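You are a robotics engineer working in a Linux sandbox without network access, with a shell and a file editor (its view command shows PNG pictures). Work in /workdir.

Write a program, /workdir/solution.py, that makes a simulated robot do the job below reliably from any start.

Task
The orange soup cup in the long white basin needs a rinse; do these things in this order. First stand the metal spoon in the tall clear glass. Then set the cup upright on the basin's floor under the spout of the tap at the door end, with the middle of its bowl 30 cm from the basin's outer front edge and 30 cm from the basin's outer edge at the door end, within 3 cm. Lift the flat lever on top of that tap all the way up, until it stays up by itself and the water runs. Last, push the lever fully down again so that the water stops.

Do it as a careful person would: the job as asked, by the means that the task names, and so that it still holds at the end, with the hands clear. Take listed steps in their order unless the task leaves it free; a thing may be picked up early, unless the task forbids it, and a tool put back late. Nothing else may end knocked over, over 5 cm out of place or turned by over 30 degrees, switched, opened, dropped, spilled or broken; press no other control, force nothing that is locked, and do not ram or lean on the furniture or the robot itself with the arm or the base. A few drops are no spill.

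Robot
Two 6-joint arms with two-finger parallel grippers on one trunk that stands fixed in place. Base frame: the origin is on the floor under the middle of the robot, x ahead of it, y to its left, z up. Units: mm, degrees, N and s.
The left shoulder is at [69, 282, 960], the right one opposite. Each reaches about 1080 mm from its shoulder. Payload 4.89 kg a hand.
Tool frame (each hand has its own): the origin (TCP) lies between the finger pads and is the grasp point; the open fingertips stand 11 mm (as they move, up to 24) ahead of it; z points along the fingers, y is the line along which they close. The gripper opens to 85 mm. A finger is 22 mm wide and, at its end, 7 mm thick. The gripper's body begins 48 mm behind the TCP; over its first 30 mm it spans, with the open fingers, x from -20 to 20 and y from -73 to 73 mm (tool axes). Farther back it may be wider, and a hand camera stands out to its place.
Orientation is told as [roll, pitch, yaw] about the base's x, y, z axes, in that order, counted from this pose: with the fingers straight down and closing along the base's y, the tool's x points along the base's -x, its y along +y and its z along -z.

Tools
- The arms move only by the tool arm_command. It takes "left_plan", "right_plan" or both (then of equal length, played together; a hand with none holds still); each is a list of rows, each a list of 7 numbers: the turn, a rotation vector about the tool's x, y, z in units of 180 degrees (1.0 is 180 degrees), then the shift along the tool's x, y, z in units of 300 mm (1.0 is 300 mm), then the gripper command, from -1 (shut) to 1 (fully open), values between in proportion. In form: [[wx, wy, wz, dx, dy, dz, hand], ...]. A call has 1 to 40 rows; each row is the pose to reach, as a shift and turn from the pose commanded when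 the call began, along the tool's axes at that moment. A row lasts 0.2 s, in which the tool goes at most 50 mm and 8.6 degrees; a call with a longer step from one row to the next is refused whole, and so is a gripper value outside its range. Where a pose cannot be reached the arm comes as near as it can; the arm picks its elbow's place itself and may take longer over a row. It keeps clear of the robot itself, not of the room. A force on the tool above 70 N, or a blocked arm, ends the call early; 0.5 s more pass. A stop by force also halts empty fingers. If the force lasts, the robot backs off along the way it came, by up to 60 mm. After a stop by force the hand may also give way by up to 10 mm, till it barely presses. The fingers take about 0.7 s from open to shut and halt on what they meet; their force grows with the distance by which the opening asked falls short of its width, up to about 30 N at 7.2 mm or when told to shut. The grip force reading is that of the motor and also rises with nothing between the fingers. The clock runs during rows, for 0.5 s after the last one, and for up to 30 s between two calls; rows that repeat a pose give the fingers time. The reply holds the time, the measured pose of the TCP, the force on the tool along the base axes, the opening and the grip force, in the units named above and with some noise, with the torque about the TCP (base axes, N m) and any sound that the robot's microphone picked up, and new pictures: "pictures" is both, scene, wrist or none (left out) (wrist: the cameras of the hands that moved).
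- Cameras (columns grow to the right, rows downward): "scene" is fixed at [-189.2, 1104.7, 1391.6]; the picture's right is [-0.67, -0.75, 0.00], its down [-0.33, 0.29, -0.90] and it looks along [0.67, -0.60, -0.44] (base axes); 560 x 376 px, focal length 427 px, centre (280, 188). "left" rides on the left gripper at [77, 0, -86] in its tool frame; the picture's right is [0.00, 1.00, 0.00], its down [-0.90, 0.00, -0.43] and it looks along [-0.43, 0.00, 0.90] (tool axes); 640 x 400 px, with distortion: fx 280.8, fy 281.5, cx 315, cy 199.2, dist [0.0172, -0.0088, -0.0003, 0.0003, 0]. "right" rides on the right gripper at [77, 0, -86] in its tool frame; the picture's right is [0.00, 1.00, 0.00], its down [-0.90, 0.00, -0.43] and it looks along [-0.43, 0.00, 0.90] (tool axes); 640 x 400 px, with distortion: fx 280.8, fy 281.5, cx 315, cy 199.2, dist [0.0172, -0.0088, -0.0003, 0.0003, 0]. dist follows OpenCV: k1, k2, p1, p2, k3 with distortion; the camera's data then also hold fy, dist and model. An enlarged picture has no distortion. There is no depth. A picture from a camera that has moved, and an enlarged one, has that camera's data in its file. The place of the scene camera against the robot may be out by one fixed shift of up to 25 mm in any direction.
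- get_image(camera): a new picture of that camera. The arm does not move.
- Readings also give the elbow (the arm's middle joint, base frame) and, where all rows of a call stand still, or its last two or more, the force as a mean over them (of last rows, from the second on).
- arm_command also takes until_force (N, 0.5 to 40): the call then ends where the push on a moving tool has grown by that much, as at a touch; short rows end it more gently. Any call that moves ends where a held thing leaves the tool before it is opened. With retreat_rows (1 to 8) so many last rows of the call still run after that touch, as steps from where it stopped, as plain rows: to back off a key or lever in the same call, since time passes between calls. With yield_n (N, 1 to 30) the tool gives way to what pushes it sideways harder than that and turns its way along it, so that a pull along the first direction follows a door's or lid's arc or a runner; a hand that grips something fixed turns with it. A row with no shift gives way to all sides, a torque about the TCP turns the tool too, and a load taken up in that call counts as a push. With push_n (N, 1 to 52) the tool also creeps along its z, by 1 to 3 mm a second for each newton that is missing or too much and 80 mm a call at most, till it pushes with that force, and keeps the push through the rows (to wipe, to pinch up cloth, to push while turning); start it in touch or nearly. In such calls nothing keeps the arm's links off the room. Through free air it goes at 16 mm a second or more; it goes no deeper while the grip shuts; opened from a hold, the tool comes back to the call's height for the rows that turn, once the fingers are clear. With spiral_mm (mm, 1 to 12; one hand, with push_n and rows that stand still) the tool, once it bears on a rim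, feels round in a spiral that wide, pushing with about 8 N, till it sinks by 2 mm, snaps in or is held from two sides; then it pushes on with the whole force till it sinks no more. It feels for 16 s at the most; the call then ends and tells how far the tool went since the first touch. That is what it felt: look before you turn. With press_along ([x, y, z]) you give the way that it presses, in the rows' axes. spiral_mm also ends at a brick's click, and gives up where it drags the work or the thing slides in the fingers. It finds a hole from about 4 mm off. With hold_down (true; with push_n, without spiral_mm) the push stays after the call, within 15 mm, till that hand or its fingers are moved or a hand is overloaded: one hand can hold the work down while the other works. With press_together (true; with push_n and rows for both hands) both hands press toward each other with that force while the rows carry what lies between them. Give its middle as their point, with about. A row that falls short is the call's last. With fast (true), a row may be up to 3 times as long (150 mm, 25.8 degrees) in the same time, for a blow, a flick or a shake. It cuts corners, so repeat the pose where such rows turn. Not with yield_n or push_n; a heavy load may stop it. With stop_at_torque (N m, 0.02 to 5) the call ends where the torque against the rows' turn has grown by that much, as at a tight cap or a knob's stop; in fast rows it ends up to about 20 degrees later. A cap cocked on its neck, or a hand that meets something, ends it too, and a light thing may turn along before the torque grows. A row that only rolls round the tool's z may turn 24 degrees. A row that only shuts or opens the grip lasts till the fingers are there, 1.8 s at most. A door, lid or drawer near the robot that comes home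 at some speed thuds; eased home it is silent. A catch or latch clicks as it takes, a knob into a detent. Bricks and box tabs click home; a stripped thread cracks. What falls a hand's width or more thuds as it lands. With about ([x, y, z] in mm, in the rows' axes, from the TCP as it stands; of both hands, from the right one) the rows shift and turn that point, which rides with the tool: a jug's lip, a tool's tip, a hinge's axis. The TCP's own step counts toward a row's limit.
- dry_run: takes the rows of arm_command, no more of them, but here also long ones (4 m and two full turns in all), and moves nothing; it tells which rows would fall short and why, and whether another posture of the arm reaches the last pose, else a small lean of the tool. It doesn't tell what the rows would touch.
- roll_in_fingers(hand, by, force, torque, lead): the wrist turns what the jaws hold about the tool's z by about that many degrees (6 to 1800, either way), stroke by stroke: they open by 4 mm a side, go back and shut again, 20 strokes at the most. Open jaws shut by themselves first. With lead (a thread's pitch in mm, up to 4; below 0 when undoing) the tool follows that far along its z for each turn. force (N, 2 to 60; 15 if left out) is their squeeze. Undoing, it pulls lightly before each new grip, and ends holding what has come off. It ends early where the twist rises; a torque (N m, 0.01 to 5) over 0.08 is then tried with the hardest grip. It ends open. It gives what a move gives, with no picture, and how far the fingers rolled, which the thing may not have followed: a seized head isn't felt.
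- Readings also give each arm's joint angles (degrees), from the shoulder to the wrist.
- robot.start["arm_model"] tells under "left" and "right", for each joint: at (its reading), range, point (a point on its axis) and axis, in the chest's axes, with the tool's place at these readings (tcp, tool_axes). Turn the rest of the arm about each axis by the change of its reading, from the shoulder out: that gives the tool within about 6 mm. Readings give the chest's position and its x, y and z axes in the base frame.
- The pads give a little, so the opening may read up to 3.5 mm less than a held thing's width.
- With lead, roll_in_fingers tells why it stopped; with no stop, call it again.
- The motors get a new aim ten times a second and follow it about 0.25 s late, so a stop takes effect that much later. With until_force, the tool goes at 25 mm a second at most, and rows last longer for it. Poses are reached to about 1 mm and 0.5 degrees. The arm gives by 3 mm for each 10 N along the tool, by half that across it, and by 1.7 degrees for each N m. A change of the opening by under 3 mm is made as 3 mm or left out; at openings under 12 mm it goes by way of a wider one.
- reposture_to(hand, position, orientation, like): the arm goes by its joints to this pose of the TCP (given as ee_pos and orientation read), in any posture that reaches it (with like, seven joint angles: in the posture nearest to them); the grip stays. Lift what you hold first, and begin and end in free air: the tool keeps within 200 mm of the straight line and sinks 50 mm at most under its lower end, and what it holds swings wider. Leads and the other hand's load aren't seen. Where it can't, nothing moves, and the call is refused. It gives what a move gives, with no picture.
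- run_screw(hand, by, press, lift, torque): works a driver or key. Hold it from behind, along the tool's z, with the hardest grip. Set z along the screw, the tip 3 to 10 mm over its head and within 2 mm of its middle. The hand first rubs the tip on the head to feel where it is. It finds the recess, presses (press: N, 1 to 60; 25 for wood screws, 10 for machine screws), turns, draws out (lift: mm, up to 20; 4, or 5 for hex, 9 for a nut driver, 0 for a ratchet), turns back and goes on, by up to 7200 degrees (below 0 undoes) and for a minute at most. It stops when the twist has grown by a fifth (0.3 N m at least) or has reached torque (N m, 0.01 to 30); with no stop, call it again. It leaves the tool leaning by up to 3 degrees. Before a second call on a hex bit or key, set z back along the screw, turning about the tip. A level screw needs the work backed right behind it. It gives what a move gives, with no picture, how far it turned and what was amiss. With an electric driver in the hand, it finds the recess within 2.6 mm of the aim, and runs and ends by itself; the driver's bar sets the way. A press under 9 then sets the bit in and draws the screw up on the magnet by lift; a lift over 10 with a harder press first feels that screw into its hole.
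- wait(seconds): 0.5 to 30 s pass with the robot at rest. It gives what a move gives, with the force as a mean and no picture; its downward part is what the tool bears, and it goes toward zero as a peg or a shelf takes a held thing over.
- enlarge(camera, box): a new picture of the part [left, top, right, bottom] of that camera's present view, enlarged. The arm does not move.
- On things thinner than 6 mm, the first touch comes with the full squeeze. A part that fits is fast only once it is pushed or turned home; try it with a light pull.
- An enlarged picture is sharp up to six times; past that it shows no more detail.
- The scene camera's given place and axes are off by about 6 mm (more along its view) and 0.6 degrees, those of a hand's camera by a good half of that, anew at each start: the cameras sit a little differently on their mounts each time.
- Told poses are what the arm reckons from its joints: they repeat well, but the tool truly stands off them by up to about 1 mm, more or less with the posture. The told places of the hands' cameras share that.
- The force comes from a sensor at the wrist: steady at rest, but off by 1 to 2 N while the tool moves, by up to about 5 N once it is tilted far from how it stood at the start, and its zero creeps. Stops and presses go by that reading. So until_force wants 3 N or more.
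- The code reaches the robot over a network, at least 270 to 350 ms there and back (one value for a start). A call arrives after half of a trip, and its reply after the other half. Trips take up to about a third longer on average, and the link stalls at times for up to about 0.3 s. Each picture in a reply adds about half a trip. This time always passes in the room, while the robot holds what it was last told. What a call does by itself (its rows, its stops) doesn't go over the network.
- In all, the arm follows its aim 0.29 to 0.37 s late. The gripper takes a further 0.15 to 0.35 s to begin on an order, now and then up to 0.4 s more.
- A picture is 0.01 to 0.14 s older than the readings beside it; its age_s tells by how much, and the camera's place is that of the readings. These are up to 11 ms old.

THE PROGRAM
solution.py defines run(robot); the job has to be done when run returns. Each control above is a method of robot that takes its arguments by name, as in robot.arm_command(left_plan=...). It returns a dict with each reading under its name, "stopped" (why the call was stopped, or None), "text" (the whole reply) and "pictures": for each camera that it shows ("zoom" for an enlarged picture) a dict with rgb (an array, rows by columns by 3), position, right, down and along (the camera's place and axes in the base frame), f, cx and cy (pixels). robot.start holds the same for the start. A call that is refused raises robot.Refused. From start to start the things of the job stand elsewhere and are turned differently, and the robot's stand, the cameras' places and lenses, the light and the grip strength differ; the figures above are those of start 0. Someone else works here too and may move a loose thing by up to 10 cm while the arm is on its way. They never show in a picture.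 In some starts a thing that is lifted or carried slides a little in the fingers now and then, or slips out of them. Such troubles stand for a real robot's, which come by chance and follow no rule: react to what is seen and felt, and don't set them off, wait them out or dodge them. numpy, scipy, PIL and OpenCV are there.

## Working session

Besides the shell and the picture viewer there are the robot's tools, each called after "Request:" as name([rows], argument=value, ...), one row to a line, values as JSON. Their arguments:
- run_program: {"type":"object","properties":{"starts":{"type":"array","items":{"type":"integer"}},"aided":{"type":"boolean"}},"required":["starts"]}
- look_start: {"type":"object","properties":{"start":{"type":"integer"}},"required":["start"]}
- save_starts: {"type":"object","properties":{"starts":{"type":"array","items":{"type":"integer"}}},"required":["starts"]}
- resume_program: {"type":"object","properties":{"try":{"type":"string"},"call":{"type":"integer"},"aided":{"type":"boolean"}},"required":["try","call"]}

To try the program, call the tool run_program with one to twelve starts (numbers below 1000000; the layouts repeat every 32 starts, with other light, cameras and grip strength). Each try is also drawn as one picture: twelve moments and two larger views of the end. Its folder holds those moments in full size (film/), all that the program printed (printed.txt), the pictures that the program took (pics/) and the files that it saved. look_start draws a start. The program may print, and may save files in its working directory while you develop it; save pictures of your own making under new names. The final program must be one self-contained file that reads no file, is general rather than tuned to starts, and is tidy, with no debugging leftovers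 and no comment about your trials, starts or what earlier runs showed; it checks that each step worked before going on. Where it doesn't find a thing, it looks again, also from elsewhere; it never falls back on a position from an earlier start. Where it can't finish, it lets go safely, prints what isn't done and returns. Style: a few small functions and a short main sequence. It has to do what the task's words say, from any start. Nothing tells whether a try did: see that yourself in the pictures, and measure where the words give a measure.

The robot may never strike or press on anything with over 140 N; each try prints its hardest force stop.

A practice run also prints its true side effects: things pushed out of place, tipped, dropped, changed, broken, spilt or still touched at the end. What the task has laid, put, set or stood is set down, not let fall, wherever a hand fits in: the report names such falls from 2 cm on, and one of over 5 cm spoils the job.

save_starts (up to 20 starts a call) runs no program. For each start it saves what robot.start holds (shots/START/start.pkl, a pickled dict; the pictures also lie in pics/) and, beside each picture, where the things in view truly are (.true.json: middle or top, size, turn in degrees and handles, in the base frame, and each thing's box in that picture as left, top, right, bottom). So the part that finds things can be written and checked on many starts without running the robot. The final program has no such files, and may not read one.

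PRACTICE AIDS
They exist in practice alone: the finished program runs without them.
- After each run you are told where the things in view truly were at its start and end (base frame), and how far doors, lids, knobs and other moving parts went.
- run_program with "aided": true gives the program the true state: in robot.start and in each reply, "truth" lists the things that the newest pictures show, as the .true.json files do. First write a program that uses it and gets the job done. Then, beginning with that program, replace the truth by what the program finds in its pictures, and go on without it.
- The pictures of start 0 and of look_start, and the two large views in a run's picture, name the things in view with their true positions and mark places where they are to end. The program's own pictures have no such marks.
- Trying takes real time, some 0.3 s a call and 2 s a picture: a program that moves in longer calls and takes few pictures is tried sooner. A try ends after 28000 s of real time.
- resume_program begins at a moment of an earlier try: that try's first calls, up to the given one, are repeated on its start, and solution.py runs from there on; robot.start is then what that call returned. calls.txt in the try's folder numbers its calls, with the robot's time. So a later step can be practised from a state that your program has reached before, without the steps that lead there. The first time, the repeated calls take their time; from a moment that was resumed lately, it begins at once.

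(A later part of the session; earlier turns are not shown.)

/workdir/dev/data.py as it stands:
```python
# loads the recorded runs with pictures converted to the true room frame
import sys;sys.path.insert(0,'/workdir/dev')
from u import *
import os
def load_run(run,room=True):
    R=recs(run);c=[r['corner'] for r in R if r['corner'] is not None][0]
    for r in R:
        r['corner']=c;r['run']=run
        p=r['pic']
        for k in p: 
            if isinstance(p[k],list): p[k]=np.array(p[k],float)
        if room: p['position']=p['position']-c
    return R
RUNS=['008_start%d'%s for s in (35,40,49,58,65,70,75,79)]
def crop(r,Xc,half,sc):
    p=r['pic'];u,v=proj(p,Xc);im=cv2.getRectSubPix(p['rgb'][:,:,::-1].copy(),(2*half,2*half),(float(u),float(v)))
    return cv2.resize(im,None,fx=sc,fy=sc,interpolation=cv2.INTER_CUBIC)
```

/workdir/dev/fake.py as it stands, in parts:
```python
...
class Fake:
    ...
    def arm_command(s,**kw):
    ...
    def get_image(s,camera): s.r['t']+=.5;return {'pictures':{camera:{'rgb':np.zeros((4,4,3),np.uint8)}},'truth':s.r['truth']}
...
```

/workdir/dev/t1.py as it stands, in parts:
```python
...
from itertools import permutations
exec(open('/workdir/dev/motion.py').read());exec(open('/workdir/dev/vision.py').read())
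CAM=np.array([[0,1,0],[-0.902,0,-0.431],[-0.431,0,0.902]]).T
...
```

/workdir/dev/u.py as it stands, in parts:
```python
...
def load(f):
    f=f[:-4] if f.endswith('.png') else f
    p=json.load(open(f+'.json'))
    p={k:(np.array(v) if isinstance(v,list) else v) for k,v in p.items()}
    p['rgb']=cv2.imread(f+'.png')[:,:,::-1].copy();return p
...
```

```bash
cd /workdir && cp dev/motion.py dev/motion_old.py && cp dev/vision.py dev/vision_old.py && sed -i 's#dev/motion.py#dev/motion_old.py#; s#dev/vision.py#dev/vision_old.py#' dev/t1.py && cat > dev/motion.py <<'E'
"""Stand the spoon in the glass, set the cup under the tap, then open and shut the tap.

The left arm does the work with its hand camera. Places are in the basin's frame (mm): the origin lies on
the floor under the outer front corner at the door end, x points to the wall and y along the basin.
"""
from collections import namedtuple
from itertools import permutations

import cv2
import numpy as np
from scipy.spatial.transform import Rotation

X, Y, Z = np.eye(3)
DOWN = np.diag([-1.0, 1.0, -1.0])
FAR = 3000

# The room and the things in it.
RIM_Z, FLOOR_Z = 778, 698
GOAL = np.array([300.0, 300.0, 0.0])
CUP_RADIUS, CUP_TOP = 58.5, 772
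GLASS_TOP = 968
GLASS_SHAPE = [825, 850, 880, 910, 940, 962], [31, 33, 36, 37.8, 37.8, 37]
SPOON_LENGTH = 157
SPOON_SHAPE = [0, 126, 130, 136, 143, 150, 156], [3.7, 1.7, 6, 10, 11.3, 10, 6]
PIVOT_Z, LEVER_TRAVEL = 967, 28
TAP = np.array([
    [[292, 286, 880], [380, 324, 922]],       # spout
    [[380, 286, 895], [460, 324, 932]],
    [[437, 282, RIM_Z], [483, 328, 990]],     # body
    [[372, 257, 970], [440, 315, 988]],       # lever
])
FIXTURES = np.vstack([TAP, [
    [[515, -FAR, 0], [FAR, FAR, FAR]],        # wall
    [[370, -FAR, 1208], [FAR, FAR, FAR]],     # shelf
    [[315, -FAR, 0], [FAR, -85, FAR]],        # door
    [[252, -300, 1030], [FAR, -115, 1095]],   # door handle
    [[-FAR, 0, 0], [65, FAR, RIM_Z]],         # basin, front wall
    [[0, 0, 0], [FAR, 55, RIM_Z]],            # basin, end wall
    [[400, 0, 0], [FAR, FAR, RIM_Z]],         # basin, ledge
    [[420, 475, 0], [FAR, FAR, 1040]],        # bottles
]])

# The left arm: its first axis in the base frame, and balls round hand and fingers in tool axes.
SHOULDER = np.array([60.0, 420.0, 960.0])
HAND = np.array([[0, 0, z, 41] for z in (-130, -165, -200, -235, -265)]
                + [[0, y * side, z, r] for side in (-1, 1) for y, z, r in [(54, -66, 19), (18, -82, 28)]]
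                + [[84, 0, -103, 21], [55, 0, -118, 12], [-44, 0, -96, 21], [-44, 0, -118, 21]], float)
FINGER = [(4, 8, 10), (7, -10, 12), (22, -30, 14)]

Pose = namedtuple("Pose", "point axes")
Grip = namedtuple("Grip", "end angle roll")
Lever = namedtuple("Lever", "x y yaw lift")


class Trouble(Exception):
    """A step did not work."""


# Geometry

def unit(v):
    return v / np.maximum(np.linalg.norm(v, axis=-1, keepdims=True), 1e-9)


def heading(yaw, rise=0):
    a, b = np.broadcast_arrays(np.radians(yaw), np.radians(rise))
    return np.stack([np.cos(a) * np.cos(b), np.sin(a) * np.cos(b), np.sin(b)], -1)


def bearing(v):
    return np.degrees(np.arctan2(v[..., 1], v[..., 0]))


def rise(v):
    return np.degrees(np.arcsin(unit(v)[..., 2]))


def turn(axis, degrees):
    return Rotation.from_rotvec(np.radians(degrees) * axis).as_matrix()


def grid(*axes):
    return np.stack(np.meshgrid(*axes, indexing="ij"), -1).reshape(-1, len(axes))


def pose_at(point, yaw, lean=0.0):
    """A pose with the fingers swung from straight down toward the heading yaw."""
    return Pose(np.asarray(point, float), turn(Z, yaw) @ turn(Y, -lean) @ DOWN)


def shifted(pose, shift):
    return Pose(pose.point + shift, pose.axes)


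def backed(pose, distance):
    return shifted(pose, -distance * pose.axes[:, 2])


def swing_and_spin(axes):
    """Split tool axes into a tilt and a spin, the spin within the wrist's range."""
    swing = unit(np.cross(-Z, axes[:, 2])) * (90 + rise(axes[:, 2]))
    return np.append(swing, (bearing(-turn(swing, -1) @ axes[:, 0]) + 228) % 360 - 228)


def path(poses, step):
    """The poses, with others between them at most step apart."""
    rows = [poses[0]]
    for start, goal in zip(poses, poses[1:]):
        a, b = swing_and_spin(start.axes), swing_and_spin(goal.axes)
        turned = np.linalg.norm(b[:3] - a[:3]) + abs(b[3] - a[3])
        count = int(max(np.linalg.norm(goal.point - start.point) / step, turned / min(8, step / 3))) + 1
        for share in np.arange(1, count + 1) / count:
            c = a + share * (b - a)
            rows.append(Pose(start.point + share * (goal.point - start.point), turn(c[:3], 1) @ turn(Z, c[3]) @ DOWN))
    return rows


def ways_out(pose):
    """Lists of poses that lead from a pose toward the free air over the basin."""
    back, up = backed(pose, 100), shifted(pose, 40 * Z)
    free = Pose(np.clip(back.point, [150, 130, 1010], [230, 330, 1060]), pose.axes)
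    return [[], [back], [up], [back, free], [up, free]]


# The arm

class Arm:
    """One arm, with what it holds and the upright things (posts) that it has to keep clear of."""

    def __init__(self, robot, side):
        self.robot, self.side = robot, side
        self.origin, self.frame = np.zeros(3), np.eye(3)
        self.opening, self.spoon, self.posts = 85, None, {}
        self.read(robot.start)
        place, axes = self.camera(robot.start["pictures"][side])
        self.mount = Pose((place - self.pose.point) @ self.pose.axes, self.pose.axes.T @ axes)
        self.mount_error = np.zeros(3)

    def read(self, reply):
        self.reply = reply
        angles = Rotation.from_euler("xyz", reply[self.side + "_orientation"], degrees=True)
        self.pose = Pose((reply[self.side + "_ee_pos"] - self.origin) @ self.frame, self.frame.T @ angles.as_matrix() @ DOWN)
        self.gap = reply[self.side + "_finger_gap"]
        if not self.holds():
            self.spoon = None

    def move_frame(self, x, y, yaw):
        self.origin, self.frame = self.origin + self.frame @ [x, y, 0], self.frame @ turn(Z, yaw)
        self.read(self.reply)

    def holds(self):
        return self.opening == 0 and self.gap > 3

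    def send(self, poses, **options):
        point, axes = self.pose
        rows = [[*Rotation.from_matrix(axes.T @ pose.axes).as_rotvec() / np.pi,
                 *(pose.point - point) @ axes / 300, self.opening / 42.5 - 1] for pose in poses]
        self.read(self.robot.arm_command(**{self.side + "_plan": np.array(rows).tolist()}, **options))
        return self.reply["stopped"]

    def move(self, *poses, step=45, **options):
        """Go straight through the poses. With until_force, True tells that a touch ended the move."""
        rows = path([self.pose, *poses], step)[1:]
        for part in np.array_split(np.arange(len(rows)), len(rows) // (40 if options else 22) + 1):
            stopped = self.send([rows[i] for i in part], **options)
            if stopped and "as much as was asked" in stopped:
                return True
            goal = rows[part[-1]]
            if stopped or np.linalg.norm(self.pose.point - goal.point) > 9 or abs(self.pose.axes - goal.axes).max() > 0.08:
                raise Trouble(stopped or "the arm fell short of its pose")
        return False

    def go(self, goal, step=45):
        """Go to a pose by the shortest way that keeps clear of the room."""
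        room = self.clearance([goal])
        needed = min(15, self.clearance([self.pose]) - 2, room - 2)
        ways = [[self.pose, *out, *back[::-1], goal] for out in ways_out(self.pose) for back in ways_out(goal)]
        for way in sorted(ways, key=lambda way: len(path(way, step))):
            if room > 0 and self.clearance(way) >= needed:
                return self.move(*way[1:], step=step)
        raise Trouble("there is no free way for the hand")

    def grip(self, opening):
        self.opening = opening
        self.send([self.pose])

    def camera(self, picture):
        axes = np.transpose([picture[name] for name in ("right", "down", "along")])
        return (picture["position"] - self.origin) @ self.frame, self.frame.T @ axes

    def look(self, pose=None):
        if pose:
            self.go(pose)
        picture = self.robot.get_image(camera=self.side)["pictures"][self.side]
        place, axes = self.camera(picture)
        tool_axes = axes @ self.mount.axes.T
        return View(picture, place + tool_axes @ self.mount_error, axes, Pose(place - tool_axes @ self.mount.point, tool_axes))

    def clearance(self, poses, ignore=()):
        """Least distance from hand, wrist and spoon to fixtures and posts on a way; -FAR beyond the wrist's range."""
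        points, axes = map(np.array, zip(*path(poses, 25)))
        wrist = points - 242 * axes[:, :, 2]
        reach = (wrist - (SHOULDER - self.origin) @ self.frame)[:, :2]
        aside = heading(bearing(reach) + np.degrees(np.arcsin(134 / np.maximum(np.hypot(*reach.T), 134))) + 90)
        if abs((aside * axes[:, :, 2]).sum(1)).max() > 0.945 or not all(-200 < swing_and_spin(a)[3] < 105 for _, a in poses):
            return -FAR
        hand = [HAND] + [[0, side * (max(self.opening, 7) / 2 + y), z, r] for side in (-1, 1) for y, z, r in FINGER]
        if self.spoon and "spoon" not in ignore:
            hand += [[*self.spoon.end + along * in_tool(self.spoon.angle), 8] for along in range(30, SPOON_LENGTH, 20)]
        hand = np.vstack(hand)
        knuckle = wrist + 100 * unit(np.cross(aside, axes[:, :, 2]))
        balls = np.concatenate([points[:, None] + hand[:, :3] @ axes.transpose(0, 2, 1),
                                knuckle[:, None] + np.array([[0], [50], [100], [147]]) * aside[:, None]], 1)
        outside = np.maximum(FIXTURES[:, 0] - balls[:, :, None], balls[:, :, None] - FIXTURES[:, 1])
        gaps = np.linalg.norm(np.maximum(outside, 0), axis=3).min(2)
        for top, radius in [post for name, post in self.posts.items() if name not in ignore]:
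            beside = np.linalg.norm((balls - top)[..., :2], axis=2) - radius
            gaps = np.minimum(gaps, np.hypot(np.maximum(beside, 0), np.maximum(balls[..., 2] - top[2], 0)))
        return (gaps - np.append(hand[:, 3], [44] * 4)).min()

    def choose(self, plans, enough, ignore=()):
        """Of (way, ...) plans, the first that has enough room, or else the one with the most."""
        best, most = None, 1
        for plan in plans:
            room = self.clearance(plan[0], ignore)
            if room >= enough:
                return plan
            if room > most:
                best, most = plan, room
        if best is None:
            raise Trouble("there is no room for the hand")
        return best
E
cat > dev/vision.py <<'E'


# Finding things in pictures. Each fit gives its result and how well that matches, from about 0 to 1.

BRIGHT, GREEN, ORANGE = np.array([[1 / 3, 1 / 3, 1 / 3], [-0.6, 1, -0.4], [1, 0, -1]])


class View:
    """A picture in logarithmic colour, with the place and axes of its camera and the pose of the hand."""

    def __init__(self, picture, place, axes, hand):
        self.rgb, self.place, self.axes, self.hand = picture["rgb"], place, axes, hand
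        self.focus = np.array([picture["f"], picture.get("fy", picture["f"])])
        self.centre = np.array([picture["cx"], picture["cy"]]) - 0.5
        self.dist = picture.get("dist", [0, 0])
        self.colour = np.log(cv2.GaussianBlur(self.rgb.astype(np.float32), (0, 0), 0.7) + 12)

    def bend(self, flat):
        square = np.minimum(flat[..., :1] ** 2 + flat[..., 1:] ** 2, 3)
        return 1 + square * (self.dist[0] + square * self.dist[1])

    def pixels(self, points):
        local = (points - self.place) @ self.axes
        flat = local[..., :2] / np.maximum(local[..., 2:], 5)
        return flat * self.bend(flat) * self.focus + self.centre

    def hide(self, points):
        """Blank what lies behind the hull of these points."""
        cv2.fillConvexPoly(self.colour, cv2.convexHull(self.pixels(points).astype(np.int32)), [np.nan] * 3)

    def sample(self, points):
        """The colours at these points; NaN where they are out of sight."""
        pixels = self.pixels(points).astype(np.float32).reshape(-1, points.shape[-2], 2)
        return cv2.remap(self.colour, pixels, None, cv2.INTER_LINEAR, borderValue=[np.nan] * 3).reshape(points.shape)

    def step(self, points, across):
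        """The change of colour from one side of these points to the other."""
        return self.sample(points + across) - self.sample(points - across)

    def edge(self, points, across):
        """How clear an edge of any colours is at each point, from 0 to 1."""
        return np.nan_to_num(np.tanh(np.linalg.norm(self.step(points, across), axis=-1) / 0.6))

    def bar(self, points, direction, half_width, blur):
        """How clearly a bar stands out from both its sides at each point, from 0 to 1."""
        across = unit(np.cross(direction, points - self.place))
        return np.minimum(*[self.edge(points + side * half_width * across, blur * across) for side in (-1, 1)])

    def lines(self):
        """For each straight edge in sight, the rays to its two ends."""
        found = [cv2.createLineSegmentDetector().detect(self.rgb[..., k].copy())[0] for k in (0, 2)]
        ends = np.vstack([np.zeros((0, 1, 4))] + [ends for ends in found if ends is not None]).reshape(-1, 2, 2)
        columns, rows = ends.mean(1).astype(int).T
        wanted = (np.linalg.norm(ends[:, 0] - ends[:, 1], axis=1) > 11) & np.isfinite(self.colour[rows, columns, 0])
        flat = (ends[wanted] - self.centre) / self.focus
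        return unit(np.insert(flat / self.bend(flat), 2, 1, -1) @ self.axes.T)


def agreement(values, scale):
    """Mean of the values, each saturating at about the scale; what is out of sight adds nothing."""
    return np.nan_to_num(np.tanh(values / scale)).mean(-1)


def best_fit(score, guesses, steps, blur, tries=3):
    """Climb from the best guesses, in ever smaller steps and with ever sharper edges."""
    values = np.concatenate([score(part, blur) for part in np.array_split(guesses, len(guesses) // 2000 + 1)])
    around, fits = grid(*[[0, -1, 1]] * len(steps)) * steps, []
    for guess in guesses[np.argsort(-values)[:tries]]:
        for shrink in np.geomspace(1, 0.07, 12):
            values = score(guess + shrink * around, blur * max(shrink, 0.35))
            guess = guess + shrink * around[values.argmax()]
        fits.append((guess, values.max()))
    return max(fits, key=lambda fit: fit[1])


def fit_basin(view, xs, ys, yaws):
    """The basin's corner as (x, y, yaw), from its two white outer edges."""
    along = np.linspace(15, 330, 30)[:, None]

    def score(guesses, blur):
        corner, total = guesses[:, None] * [1, 1, 0] + RIM_Z * Z, 0
        a, b = heading(guesses[:, 2:]), heading(guesses[:, 2:] + 90)
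        for edge, inward in (a, b), (b, a):
            inside, outside = (np.exp(view.sample(corner + along * edge + side * inward) @ BRIGHT) for side in (2 + blur, 2 - blur))
            total += agreement(inside - outside, 200) / 2
        return total

    return best_fit(score, grid(xs, ys, yaws), [4, 4, 1], 6, 5)


def fit_mount(view):
    """How far the camera sits off its told place, in tool axes, from the open fingertips against white."""
    edges = [((11, 43.5, 10.5), (11, 49, 10.5), Z), ((9, 43, 10.5), (-7, 43, 10.5), -Y),
             ((-11, 43, 5), (-11, 43, -12), -Y), ((11, 50, 9), (11, 50, 4), Y)]
    points = np.vstack([np.linspace(a, b, 8) * [1, side, 1] for a, b, _ in edges for side in (-1, 1)])
    outward = np.vstack([[way * [1, side, 1]] * 8 for _, _, way in edges for side in (-1, 1)])
    point, axes = view.hand

    def score(shifts, blur):
        return agreement(view.step(point + (points - shifts[:, None]) @ axes.T, blur * outward @ axes.T) @ BRIGHT, 1)

    return best_fit(score, grid(*[np.arange(-12, 13, 1.5)] * 3), [1, 1, 1], 1.6)


def fit_cup(views):
    """The middle of the upright cup's rim, which is orange against the basin and bright against its bowl."""
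    ring = heading(np.arange(0, 360, 8))

    def score(guesses, blur):
        middle = guesses[:, None]
        return np.mean([agreement(view.step(middle + CUP_RADIUS * ring, -blur * ring) @ ORANGE, 0.8)
                        + agreement(view.step(middle + (CUP_RADIUS - 5) * ring, blur * ring) @ BRIGHT, 0.8) for view in views], 0) / 2

    return best_fit(score, grid(np.arange(110, 370, 4), np.arange(100, 520, 4), [CUP_TOP]), [2, 2, 0], 4.5)


def cup_handle(views, cup):
    """The top of the cup's handle: the most orange place round the cup."""
    ring = heading(np.arange(0, 360, 4))
    points = cup - 8 * Z + ring[:, None] * np.arange(72, 94, 3)[:, None]
    return cup + 80 * ring[sum(agreement(view.sample(points) @ ORANGE, 1) for view in views).argmax()]


def fit_glass(views, near=None):
    """The middle of the glass's mouth. The glass has dark edges and tints the wall green."""
    heights = np.linspace(830, 962, 45)
    radii = np.interp(heights, *GLASS_SHAPE)[:, None]

    def score(guesses, blur):
        foot, total = guesses[:, None] * [1, 1, 0], 0
        for view in views:
            sight = (view.place - foot) * [1, 1, 0]
            toward = np.minimum(radii / np.linalg.norm(sight, axis=2, keepdims=True), 1)
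            for side in (-1, 1):
                outward = toward * unit(sight) + side * np.sqrt(1 - toward ** 2) * np.cross(Z, unit(sight))
                edge = foot + heights[:, None] * Z + radii * outward
                total += agreement(view.step(edge[:, 20:], blur * outward[:, 20:]) @ BRIGHT, 0.2)
                total += agreement(view.step(edge - 2 * outward, -(3 + blur) * outward) @ GREEN, 0.05)
        return total / len(views) / 4

    ledge = grid(np.arange(425, 495, 3), np.arange(15, 275, 3), [GLASS_TOP])
    return best_fit(score, ledge if near is None else near[None], [2, 2, 0], 3.5)


def spoon_score(views, end, direction, blur):
    """How well spoons with these handle ends and directions match: a grey bar that ends there."""
    along = np.r_[-11:0:3, 2:60:4, 63:126:7, 131:156:5]
    points = end[:, None] + along[:, None] * direction[:, None]
    half_width, total = np.interp(along, *SPOON_SHAPE)[:, None], 0
    for view in views:
        grey = np.interp(np.nan_to_num(view.sample(points) @ ORANGE), [0.35, 0.7], [1, 0])
        bar = view.bar(points, direction[:, None], half_width, blur) * np.where(along < 60, grey, 1)
        total += (bar * np.sign(along)).mean(1) + 0.08 * view.edge(end[:, None], blur * direction[:, None])[:, 0]
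    return total / len(views)


def lines_in_space(views):
    """The ends of the straight edges that two of the pictures agree on."""
    lines = []
    for (a, a_rays), (b, b_rays) in permutations([(view.place, view.lines()) for view in views], 2):
        normals = np.cross(b_rays[:, 0], b_rays[:, 1])
        depths = normals @ (b - a) / (a_rays @ normals.T + 1e-12)
        ends = (a + depths[..., None] * a_rays[:, :, None]).transpose(0, 2, 1, 3)
        sides = np.cross(normals[:, None], b_rays) @ (ends.mean(2) - b)[..., None]
        lines.append(ends[sides[..., 0, 0] * sides[..., 1, 0] < 0])
    return np.vstack(lines)


def fit_spoon(views):
    """The handle end and the direction of the spoon, wherever it rests in the basin."""
    def parts(guesses):
        direction = heading(guesses[..., 3], guesses[..., 4])
        return guesses[..., :3] - 30 * direction, direction

    def score(guesses, blur):
        return spoon_score(views, *parts(guesses), blur) * np.interp(abs(guesses[:, 4]), [48, 65], [1, 0.3])

    lines = lines_in_space(views)
    end, other = np.vstack([lines, lines[:, ::-1]]).transpose(1, 0, 2)
    direction = unit(other - end)
    both = np.hstack([end, end + SPOON_LENGTH * direction])
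    inside = ((both > [40, 30, FLOOR_Z - 15] * 2) & (both < [430, 600, 835, 430, 600, 790])).all(1)
    if not inside.any():
        return None, 0
    guesses = np.column_stack([end + 30 * direction, bearing(direction), rise(direction)])[inside]
    fit, quality = best_fit(score, guesses, [2.5, 2.5, 2.5, 2, 2], 3, 10)
    return parts(fit), quality


def fit_standing_spoon(views, glass):
    """The best match of a spoon that stands in the glass."""
    def score(guesses, blur):
        end, tip = glass + np.insert(guesses[:, :2], 2, -18, 1), glass + np.insert(guesses[:, 2:], 2, -174, 1)
        inside = (np.hypot(*guesses.T[:2]) < 37) & (np.hypot(*guesses.T[2:]) < 20)
        return inside * spoon_score(views, end, unit(tip - end), blur)

    return best_fit(score, grid(*[np.arange(-36, 37, 4)] * 2, *[np.arange(-16, 17, 8)] * 2), [2, 2, 4, 4], 3)


def in_tool(angle):
    """The direction, in tool axes, of a spoon held at this angle to the fingers."""
    return heading(0, 90 - angle)


def fit_held_spoon(view, grip):
    """The grip on a spoon that may have slid and turned in the fingers, from its bowl and its end."""
    point, axes = view.hand
    across, along = heading(np.linspace(-20, 200, 16))[:, :2, None].transpose(1, 0, 2)

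    def end_of(slide, angle):
        return grip.end + 15 * in_tool(grip.angle) + (slide[..., None] - 15) * in_tool(grip.angle + angle)

    def score(guesses, blur):
        slide, angle, aside = guesses.T[..., None]
        end, back = point + end_of(slide, angle) @ axes.T, -in_tool(grip.angle + angle) @ axes.T
        bowl = end + (15.5 * along - 142) * back + (11.7 * across + aside[..., None]) * axes[:, 1]
        return (view.edge(bowl, blur * (along * back + across * axes[:, 1])).mean(1)
                + 0.3 * view.edge(end, blur * back)[:, 0] - 0.006 * abs(guesses[:, :2]).sum(1))

    guesses = grid(np.arange(-6, 24), np.arange(-15, 16, 0.5), np.arange(-4, 5))
    (slide, angle, _), quality = best_fit(score, guesses, [0.7, 0.4, 0.7], 1.8)
    return Grip(end_of(slide, angle), grip.angle + angle, grip.roll), quality


def on_lever(lever, reach, height, aside=0):
    """A point so far along the lever from its pivot, above the pivot and to the side."""
    x, y, yaw, lift = lever
    pivot = np.stack(np.broadcast_arrays(x, y, PIVOT_Z), -1)
    return pivot + reach * heading(yaw + 180, lift) + height * heading(yaw + 180, lift + 90) + aside * heading(yaw + 90)


def fit_lever(views):
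    """The pivot, swivel and lift of the flat lever on the tap, from the edges of its free end."""
    sides = [np.linspace([50, h, w], [92, h, w], 8) for h in (10, 16) for w in (-17, 17)]
    front = [np.linspace([97, h, -14], [97, h, 14], 8) for h in (10, 16)]
    marks = np.vstack(sides + front).T[..., None]

    def score(guesses, blur):
        points = on_lever(guesses.T[..., None], *marks)
        direction = np.repeat(points[:, 1::8] - points[:, ::8], 8, 1)
        return np.mean([view.edge(points, blur * unit(np.cross(direction, points - view.place))).mean(1) for view in views], 0)

    def pivots(guesses):
        return np.column_stack([guesses[:, :2] + 12 * heading(guesses[:, 2])[:, :2], guesses[:, 2:]])

    x, y = TAP[2].mean(0)[:2]
    guesses = grid(x + np.arange(-12, 13, 3), y + np.arange(-12, 13, 3), np.arange(-10, 50, 2), np.arange(0, LEVER_TRAVEL + 1, 2))
    fit, quality = best_fit(score, pivots(guesses), [1.5, 1.5, 1, 1], 3, 5)
    return Lever(*fit), quality


def fit_stream(view):
    """Water under the spout: a pale upright bar against the cup's bowl."""
    heights = np.arange(780, 860, 4)[:, None] * Z

    def score(guesses, blur):
        points = (guesses * [1, 1, 0])[:, None] + heights
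        across = (guesses[:, 2, None, None] + blur) * unit(np.cross(Z, points - view.place))
        middle = view.sample(points)
        return agreement(np.minimum(*[(view.sample(points + side * across) - middle) @ ORANGE for side in (-1, 1)]), 0.3)

    return best_fit(score, grid(GOAL[0] + np.arange(-10, 17, 2), GOAL[1] + np.arange(-14, 15), [2, 4]), [1, 1, 0], 1.5)
E
cat > dev/steps.py <<'E'


# Looking

FLOOR_VIEWS = [pose_at([200, 280, 1000], 0, 3), pose_at([200, 100, 1000], 0, 3), pose_at([290, 200, 1000], -90)]
CUP_VIEWS = [pose_at([270, 220, 1000], 0)]
GLASS_VIEWS = [pose_at([290, 50, 1025], 18, 48), pose_at([290, 195, 1025], -10, 48)]
LEVER_VIEWS = [pose_at([305, 335, 1020], -22, 40), pose_at([325, 205, 1020], 52, 40)]
WATER_VIEW = pose_at([300, 260, 1040], 22, 20)
ELSEWHERE = np.array([[0, 0, 0], [-25, 45, 15], [-35, -20, 30]])


def masked(arm, view):
    """The view with the fingers, the spoon in them and the tap blanked out."""
    inner, tip = arm.gap / 2 - 1, np.interp(arm.gap, [0, 50, 85], [25, 23, 13])
    finger = np.vstack([grid([-13, 13], [inner, inner + 15], [-20, tip]), grid([-13, 22], [inner + 16, 65], [-50])])
    shapes = [finger, finger * [1, -1, 1]]
    if arm.spoon:
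        shapes += [arm.spoon.end + grid([along], [-half, half]) @ [in_tool(arm.spoon.angle), Y] for along, half in ()]
        shapes += [arm.spoon.end + grid(along, [-half, half]) @ [in_tool(arm.spoon.angle), Y]
                   for along, half in (([0, 130], 5), ([122, 180], 14))]
    for shape in shapes:
        view.hide(view.hand.point + shape @ view.hand.axes.T)
    for box in TAP:
        view.hide(grid(*box.T))
    return view


def search(arm, name, poses, fit, least, mask=True):
    """Look for a thing from these poses, and again from elsewhere if it is not clear."""
    for shift in ELSEWHERE:
        views = [arm.look(shifted(pose, shift)) for pose in poses]
        found, quality = fit([masked(arm, view) for view in views] if mask else views)
        if quality > least:
            return found, views
    raise Trouble(f"the {name} was not found")


def find_cup(arm):
    cup, views = search(arm, "cup", CUP_VIEWS, fit_cup, 0.25)
    arm.posts.update(cup=(cup, CUP_RADIUS + 1), handle=(cup_handle(views, cup) - 4 * Z, 16))
    return cup


def find_glass(arm):
    glass, views = search(arm, "glass", GLASS_VIEWS, fit_glass, 0.16)
    arm.posts["glass"] = glass, 38
    return glass, views


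def check_glass(arm, view, glass):
    """Make sure that the glass still stands where it was found."""
    views = [masked(arm, view)]
    (_, here), (best, anywhere) = fit_glass(views, glass), fit_glass(views)
    if here < 0.05 or (anywhere > here + 0.15 and np.linalg.norm(best - glass) > 12):
        raise Trouble("the glass is not where it was")


def find_lever(arm):
    lever, _ = search(arm, "lever", LEVER_VIEWS, fit_lever, 0.4, mask=False)
    arm.posts["lever"] = on_lever(lever, 85, 18), 20
    return lever


def water_runs(arm):
    return fit_stream(arm.look(WATER_VIEW))[1] > 0.18


def find_basin(arm):
    """Clear the right arm away, find the basin's corner and take it as the frame, and true the camera."""
    for hand, goal in (Arm(arm.robot, "right"), pose_at([400, -330, 1290], 0)), (arm, pose_at([380, 0, 1120], -90)):
        hand.move(Pose(np.minimum(hand.pose.point, [400, FAR, FAR]), hand.pose.axes), goal)
    for shift in ELSEWHERE:
        arm.move(shifted(goal, shift))
        corner, quality = fit_basin(arm.look(), np.arange(80, 340, 6), np.arange(-320, -20, 6), np.arange(-12, 13, 2))
        if quality > 0.25:
            break
    else:
        raise Trouble("the basin was not found")
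    arm.move_frame(*corner)
    arm.mount_error, view = search(arm, "fingertips", [pose_at([130, 200, 950], 0, -10)], lambda views: fit_mount(*views), 0.35, mask=False)
    corner, quality = fit_basin(arm.look(), np.arange(-15, 16, 3), np.arange(-15, 16, 3), np.arange(-2, 3))
    if quality > 0.25:
        arm.move_frame(*corner)
    return True


# The spoon

def holding(grip, end, direction):
    """The hand's pose that holds a spoon of this end and direction in this grip."""
    axes = turn(direction, grip.roll) @ pose_at(end, bearing(-direction), grip.angle - rise(direction) - 90).axes
    return Pose(end - axes @ grip.end, axes)


def spoon_plans(end, direction, cup):
    """Ways to take the spoon, best first, each with its grip and what it leads to: the glass, the cup or nothing."""
    def plan(angle, roll, pad, then):
        grip = Grip(pad - 12 * in_tool(angle), angle, roll)
        pose = holding(grip, end, direction)
        return [backed(pose, 40), pose], grip, then

    pad, rolls = np.array([2.5, 0, 15.5]), (0, 12, -12, 24, -24, 40, -40)
    if end[2] > FLOOR_Z + 20:
        for way, grip, then in (plan(45, roll, pad, "glass") for roll in rolls):
            yield way + [shifted(way[1], 90 * Z)], grip, then
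    if np.linalg.norm((end + SPOON_LENGTH * direction - cup)[:2]) < CUP_RADIUS and end[2] > CUP_TOP:
        for swing in sorted([80, -80, 50, -50], key=lambda swing: heading(bearing(end - cup) + swing) @ heading(30)):
            for way, grip, then in (plan(angle, roll, pad, None) for angle in (45, 70, 95, 115) for roll in rolls):
                swung = [Pose(cup + spin @ (way[1].point - cup) + 10 * Z, spin @ way[1].axes)
                         for spin in (turn(Z, share * swing) for share in np.linspace(0, 1, 6))]
                yield way + swung + [shifted(swung[-1], -8 * Z)], grip, then
    else:
        upright = 90 + rise(direction)
        for roll in rolls:
            for angle, flip in (upright, 0), (-upright, 180):
                way, grip, then = plan(angle, roll + flip, 17 * Z - 8 * in_tool(angle), "cup")
                yield way + [shifted(way[1], 110 * Z)], grip, then


def close_views(arm, way, end, direction):
    """Views of the spoon's handle from both sides of the way to it, and from its start."""
    axes = way[0].axes
    for side in (1, -1):
        places = [end + 60 * direction - axes @ [30, side * aside, back] for aside in (45, 30, 10) for back in (140, 170)]
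        yield masked(arm, arm.look(arm.choose([([Pose(place, axes)],) for place in places], 15)[0][0]))
    yield masked(arm, arm.look(way[0]))


def take_spoon(arm):
    """Take the spoon by the end of its handle. One that can't be taken so is first put where it can."""
    cup = find_cup(arm)
    first, _ = search(arm, "spoon", FLOOR_VIEWS, fit_spoon, 0.2)
    arm.opening = 30 if first[0][2] > FLOOR_Z + 20 else 16
    way, _, _ = arm.choose(spoon_plans(*first, cup), 6)
    spoon, quality = fit_spoon(list(close_views(arm, way, *first)))
    if quality < 0.3 or np.linalg.norm(spoon[0] - first[0]) > 30:
        raise Trouble("the spoon is not where it was")
    way, grip, then = arm.choose(spoon_plans(*spoon, cup), 6)
    arm.go(way[0])
    try:
        arm.move(way[1], step=5, until_force=4)
        if np.linalg.norm(arm.pose.point - way[1].point) > 8:
            raise Trouble("the fingers met something on the way to the spoon")
        arm.grip(0)
        if not arm.holds():
            raise Trouble("the fingers missed the spoon")
        arm.move(*way[2:], step=18)
        if then and arm.holds():
            arm.spoon = grip
    finally:
        if not arm.spoon:
            arm.grip(20)
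            arm.move(backed(arm.pose, 30), step=18)
    if arm.spoon and then == "cup":
        lean_spoon_in_cup(arm)


def lean_spoon_in_cup(arm):
    cup, _ = arm.posts["cup"]
    poses = [holding(arm.spoon._replace(roll=180 * (arm.spoon.angle < 0)), cup + 87 * heading(side) + 35 * Z, -heading(side, 37))
             for side in (250, 220, 280, 190, 160, 310, 130, 100)]
    way, = arm.choose([([shifted(pose, 100 * Z), pose],) for pose in poses], 8, ignore=["spoon"])
    arm.go(way[0], step=30)
    arm.move(shifted(way[1], 25 * Z), step=18)
    arm.move(way[1], step=5, until_force=3)
    arm.grip(20)
    arm.move(backed(arm.pose, 30), step=18)


def entry(glass, grip, yaw, bias):
    """Poses that take the spoon into the glass: slanted at first, for the shelf above, and upright at the end."""
    way = []
    deepest = min(SPOON_LENGTH + grip.end @ in_tool(grip.angle) - 1, 170)
    for depth in np.linspace(-25, deepest, 10):
        slant = np.interp(depth, [0, 40, 90, deepest], [32, 30, 17, 0])
        toward = np.interp(depth, [0, 120], [min(yaw, 15), yaw])
        ahead = max(depth, 0) * np.tan(np.radians(slant)) / 2 + np.interp(depth, [90, deepest], [-bias, 5])
        tip, axes = pose_at(glass + ahead * heading(toward) - depth * Z, toward, slant + grip.angle)
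        way.append(Pose(tip - axes @ (grip.end + SPOON_LENGTH * in_tool(grip.angle)), axes))
    return way


def lower_spoon(arm, glass):
    """Lower the spoon into the glass and let it go just over the bottom."""
    arm.go(pose_at(glass - 190 * heading(5) + 92 * Z, 5, 65), step=30)
    view = arm.look()
    if not arm.spoon:
        raise Trouble("the spoon slipped out")
    grip, quality = fit_held_spoon(view, arm.spoon)
    if quality < 0.4:
        lean_spoon_in_cup(arm)
        raise Trouble("the spoon does not sit well in the fingers")
    arm.spoon = grip
    check_glass(arm, view, glass)
    plans = [(entry(glass, grip, yaw, bias),) for yaw in (0, 10, -10, 20, 30, 40, 50, 60) for bias in (0, 8)]
    way, = arm.choose(plans, 16, ignore=["spoon", "glass"])
    way.insert(0, shifted(way[0], -70 * heading(bearing(way[0].axes[:, 2]))))
    arm.go(way[0], step=30)
    try:
        arm.move(*way[1:], step=14)
        check_glass(arm, arm.look(), glass)
    except Trouble:
        nearest = np.argmin([np.linalg.norm(pose.point - arm.pose.point) for pose in way])
        arm.move(*way[nearest::-1], step=14)
        raise
    arm.grip(12)
    arm.move(shifted(arm.pose, 35 * Z - 8 * heading(bearing(arm.pose.axes[:, 2]))), step=12)


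def stand_spoon(arm):
    if not arm.spoon:
        arm.opening = 40
    glass, views = find_glass(arm)
    if not arm.spoon:
        if fit_standing_spoon(views, glass)[1] > 0.27:
            return True
        take_spoon(arm)
    if arm.spoon:
        lower_spoon(arm, glass)


# The cup

def cup_plans(cup):
    """Ways to take the cup by its wall and carry it low to the goal, best first."""
    shift = (GOAL - cup) * [1, 1, 0]
    for side in (180, 195, 165, 210, 150, 225, 135, 240, 120, 270, 90):
        for lean in (25, 15, 35):
            for yaw in (side - 90, side + 90):
                pose = backed(pose_at(cup + (CUP_RADIUS - 2.5) * heading(side), yaw, lean), -2)
                yield [backed(pose, 70), pose, shifted(pose, 12 * Z), shifted(pose, shift + 12 * Z), backed(shifted(pose, shift), 70)],


def place_cup(arm):
    arm.opening = 40
    cup = find_cup(arm)
    if np.linalg.norm((cup - GOAL)[:2]) < 12:
        return True
    way, = arm.choose(cup_plans(cup), 12, ignore=["cup"])
    again, quality = fit_cup([masked(arm, arm.look(way[0]))])
    if quality < 0.12 or np.linalg.norm(again - cup) > 10:
        raise Trouble("the cup is not where it was")
    try:
        arm.move(backed(way[1], 35), step=20)
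        if arm.move(way[1], step=5, until_force=6):
            raise Trouble("the fingers met something on the way to the cup")
        arm.grip(0)
        if not arm.holds():
            raise Trouble("the fingers missed the cup")
        arm.move(way[2], step=4)
        arm.move(way[3], step=5, until_force=10)
    finally:
        if arm.holds():
            arm.move(shifted(arm.pose, -20 * Z), step=3, until_force=5)
        arm.grip(30)
        arm.move(backed(arm.pose, 70), step=20)
        arm.posts["cup"] = cup + (arm.pose.point - way[0].point) * [1, 1, 0], CUP_RADIUS + 1
        del arm.posts["handle"]


# The tap

def work_lever(arm, lever, up):
    """Push the lever's end to its stop with the shut fingertips, from below or above. Gives the lift reached."""
    lean, face, sign = (78, 8, 1) if up else (50, 16, -1)
    axes = pose_at(Z, lever.yaw, lean).axes
    fingertip = axes @ [-11 * sign, 0, 23.5]

    def at(lift, reach=82, off=0):
        return Pose(on_lever(lever._replace(lift=lift), reach, face - sign * off) - fingertip, axes)

    def lift_reached():
        offset = arm.pose.point + fingertip - on_lever(lever, 0, 0)
        return rise(offset) - np.degrees(np.arcsin(face / np.linalg.norm(offset)))

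    arm.opening = 0
    arm.go(at(lever.lift, 140, 10))
    lift, stop = lever.lift, LEVER_TRAVEL * up
    try:
        arm.move(at(lift, 82, 10), step=15)
        for force in (22, 38):
            arm.move(*map(at, np.linspace(lift, stop + 7 * sign, 9)), step=3, until_force=force)
            lift = lift_reached()
            if (stop - lift) * sign < 1.2:
                break
    finally:
        arm.move(at(lift_reached(), 90, 12), at(lift_reached(), 140, 12), step=20)
        arm.posts["lever"] = on_lever(lever._replace(lift=lift), 85, 18), 20
        arm.opening = 85
    return lift


def open_tap(arm):
    arm.opening = 85
    lever = find_lever(arm)
    if lever.lift > LEVER_TRAVEL - 3 and water_runs(arm):
        return True
    work_lever(arm, lever, up=True)


def shut_tap(arm):
    return work_lever(arm, find_lever(arm), up=False) < 2 and not water_runs(arm)


# The job

def persist(step, arm, tries):
    """Repeat a step until it sees its work done."""
    for _ in range(tries):
        try:
            if step(arm):
                return True
        except (Trouble, arm.robot.Refused) as trouble:
            print(f"{step.__name__}: {trouble}")
    return False


def let_go(arm):
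    if arm.spoon:
        lean_spoon_in_cup(arm)
    return True


def run(robot):
    arm = Arm(robot, "left")
    steps = [(find_basin, 1, "find the basin"), (stand_spoon, 9, "stand the spoon in the glass"),
             (place_cup, 6, "set the cup under the spout"), (open_tap, 4, "lift the lever"), (shut_tap, 3, "push the lever down")]
    for done, (step, tries, _) in enumerate(steps):
        if not persist(step, arm, tries):
            persist(shut_tap if step is open_tap else let_go, arm, 2)
            print("Not done:", ", ".join(name for _, _, name in steps[done:]))
            return
    print("Done: the spoon stands in the glass, the cup is rinsed and the tap is shut.")
E
sed -i '/for along, half in ()\]/d' dev/steps.py
python3 -c "
import pickle,numpy as np,sys
exec(open('dev/motion.py').read())
class R: pass
for n in (0,5,9):
  r=R();r.start=pickle.load(open(f'shots/{n}/start.pkl','rb'));a=Arm(r,'left');print(a.mount.point.round(2),a.mount.axes.round(3).tolist(),type(r.start['pictures']['left']['position']))
"
```

```text
[ 77.6  -0.2 -87.2] [[-0.001, -0.903, -0.43], [1.0, -0.002, 0.0], [-0.001, -0.43, 0.903]] <class 'numpy.ndarray'>
[ 7.75e+01 -4.00e-02 -8.72e+01] [[0.0, -0.902, -0.431], [1.0, 0.001, -0.001], [0.001, -0.431, 0.902]] <class 'numpy.ndarray'>
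[ 77.35   0.67 -87.47] [[0.0, -0.902, -0.431], [1.0, 0.0, -0.001], [0.001, -0.431, 0.902]] <class 'numpy.ndarray'>
```

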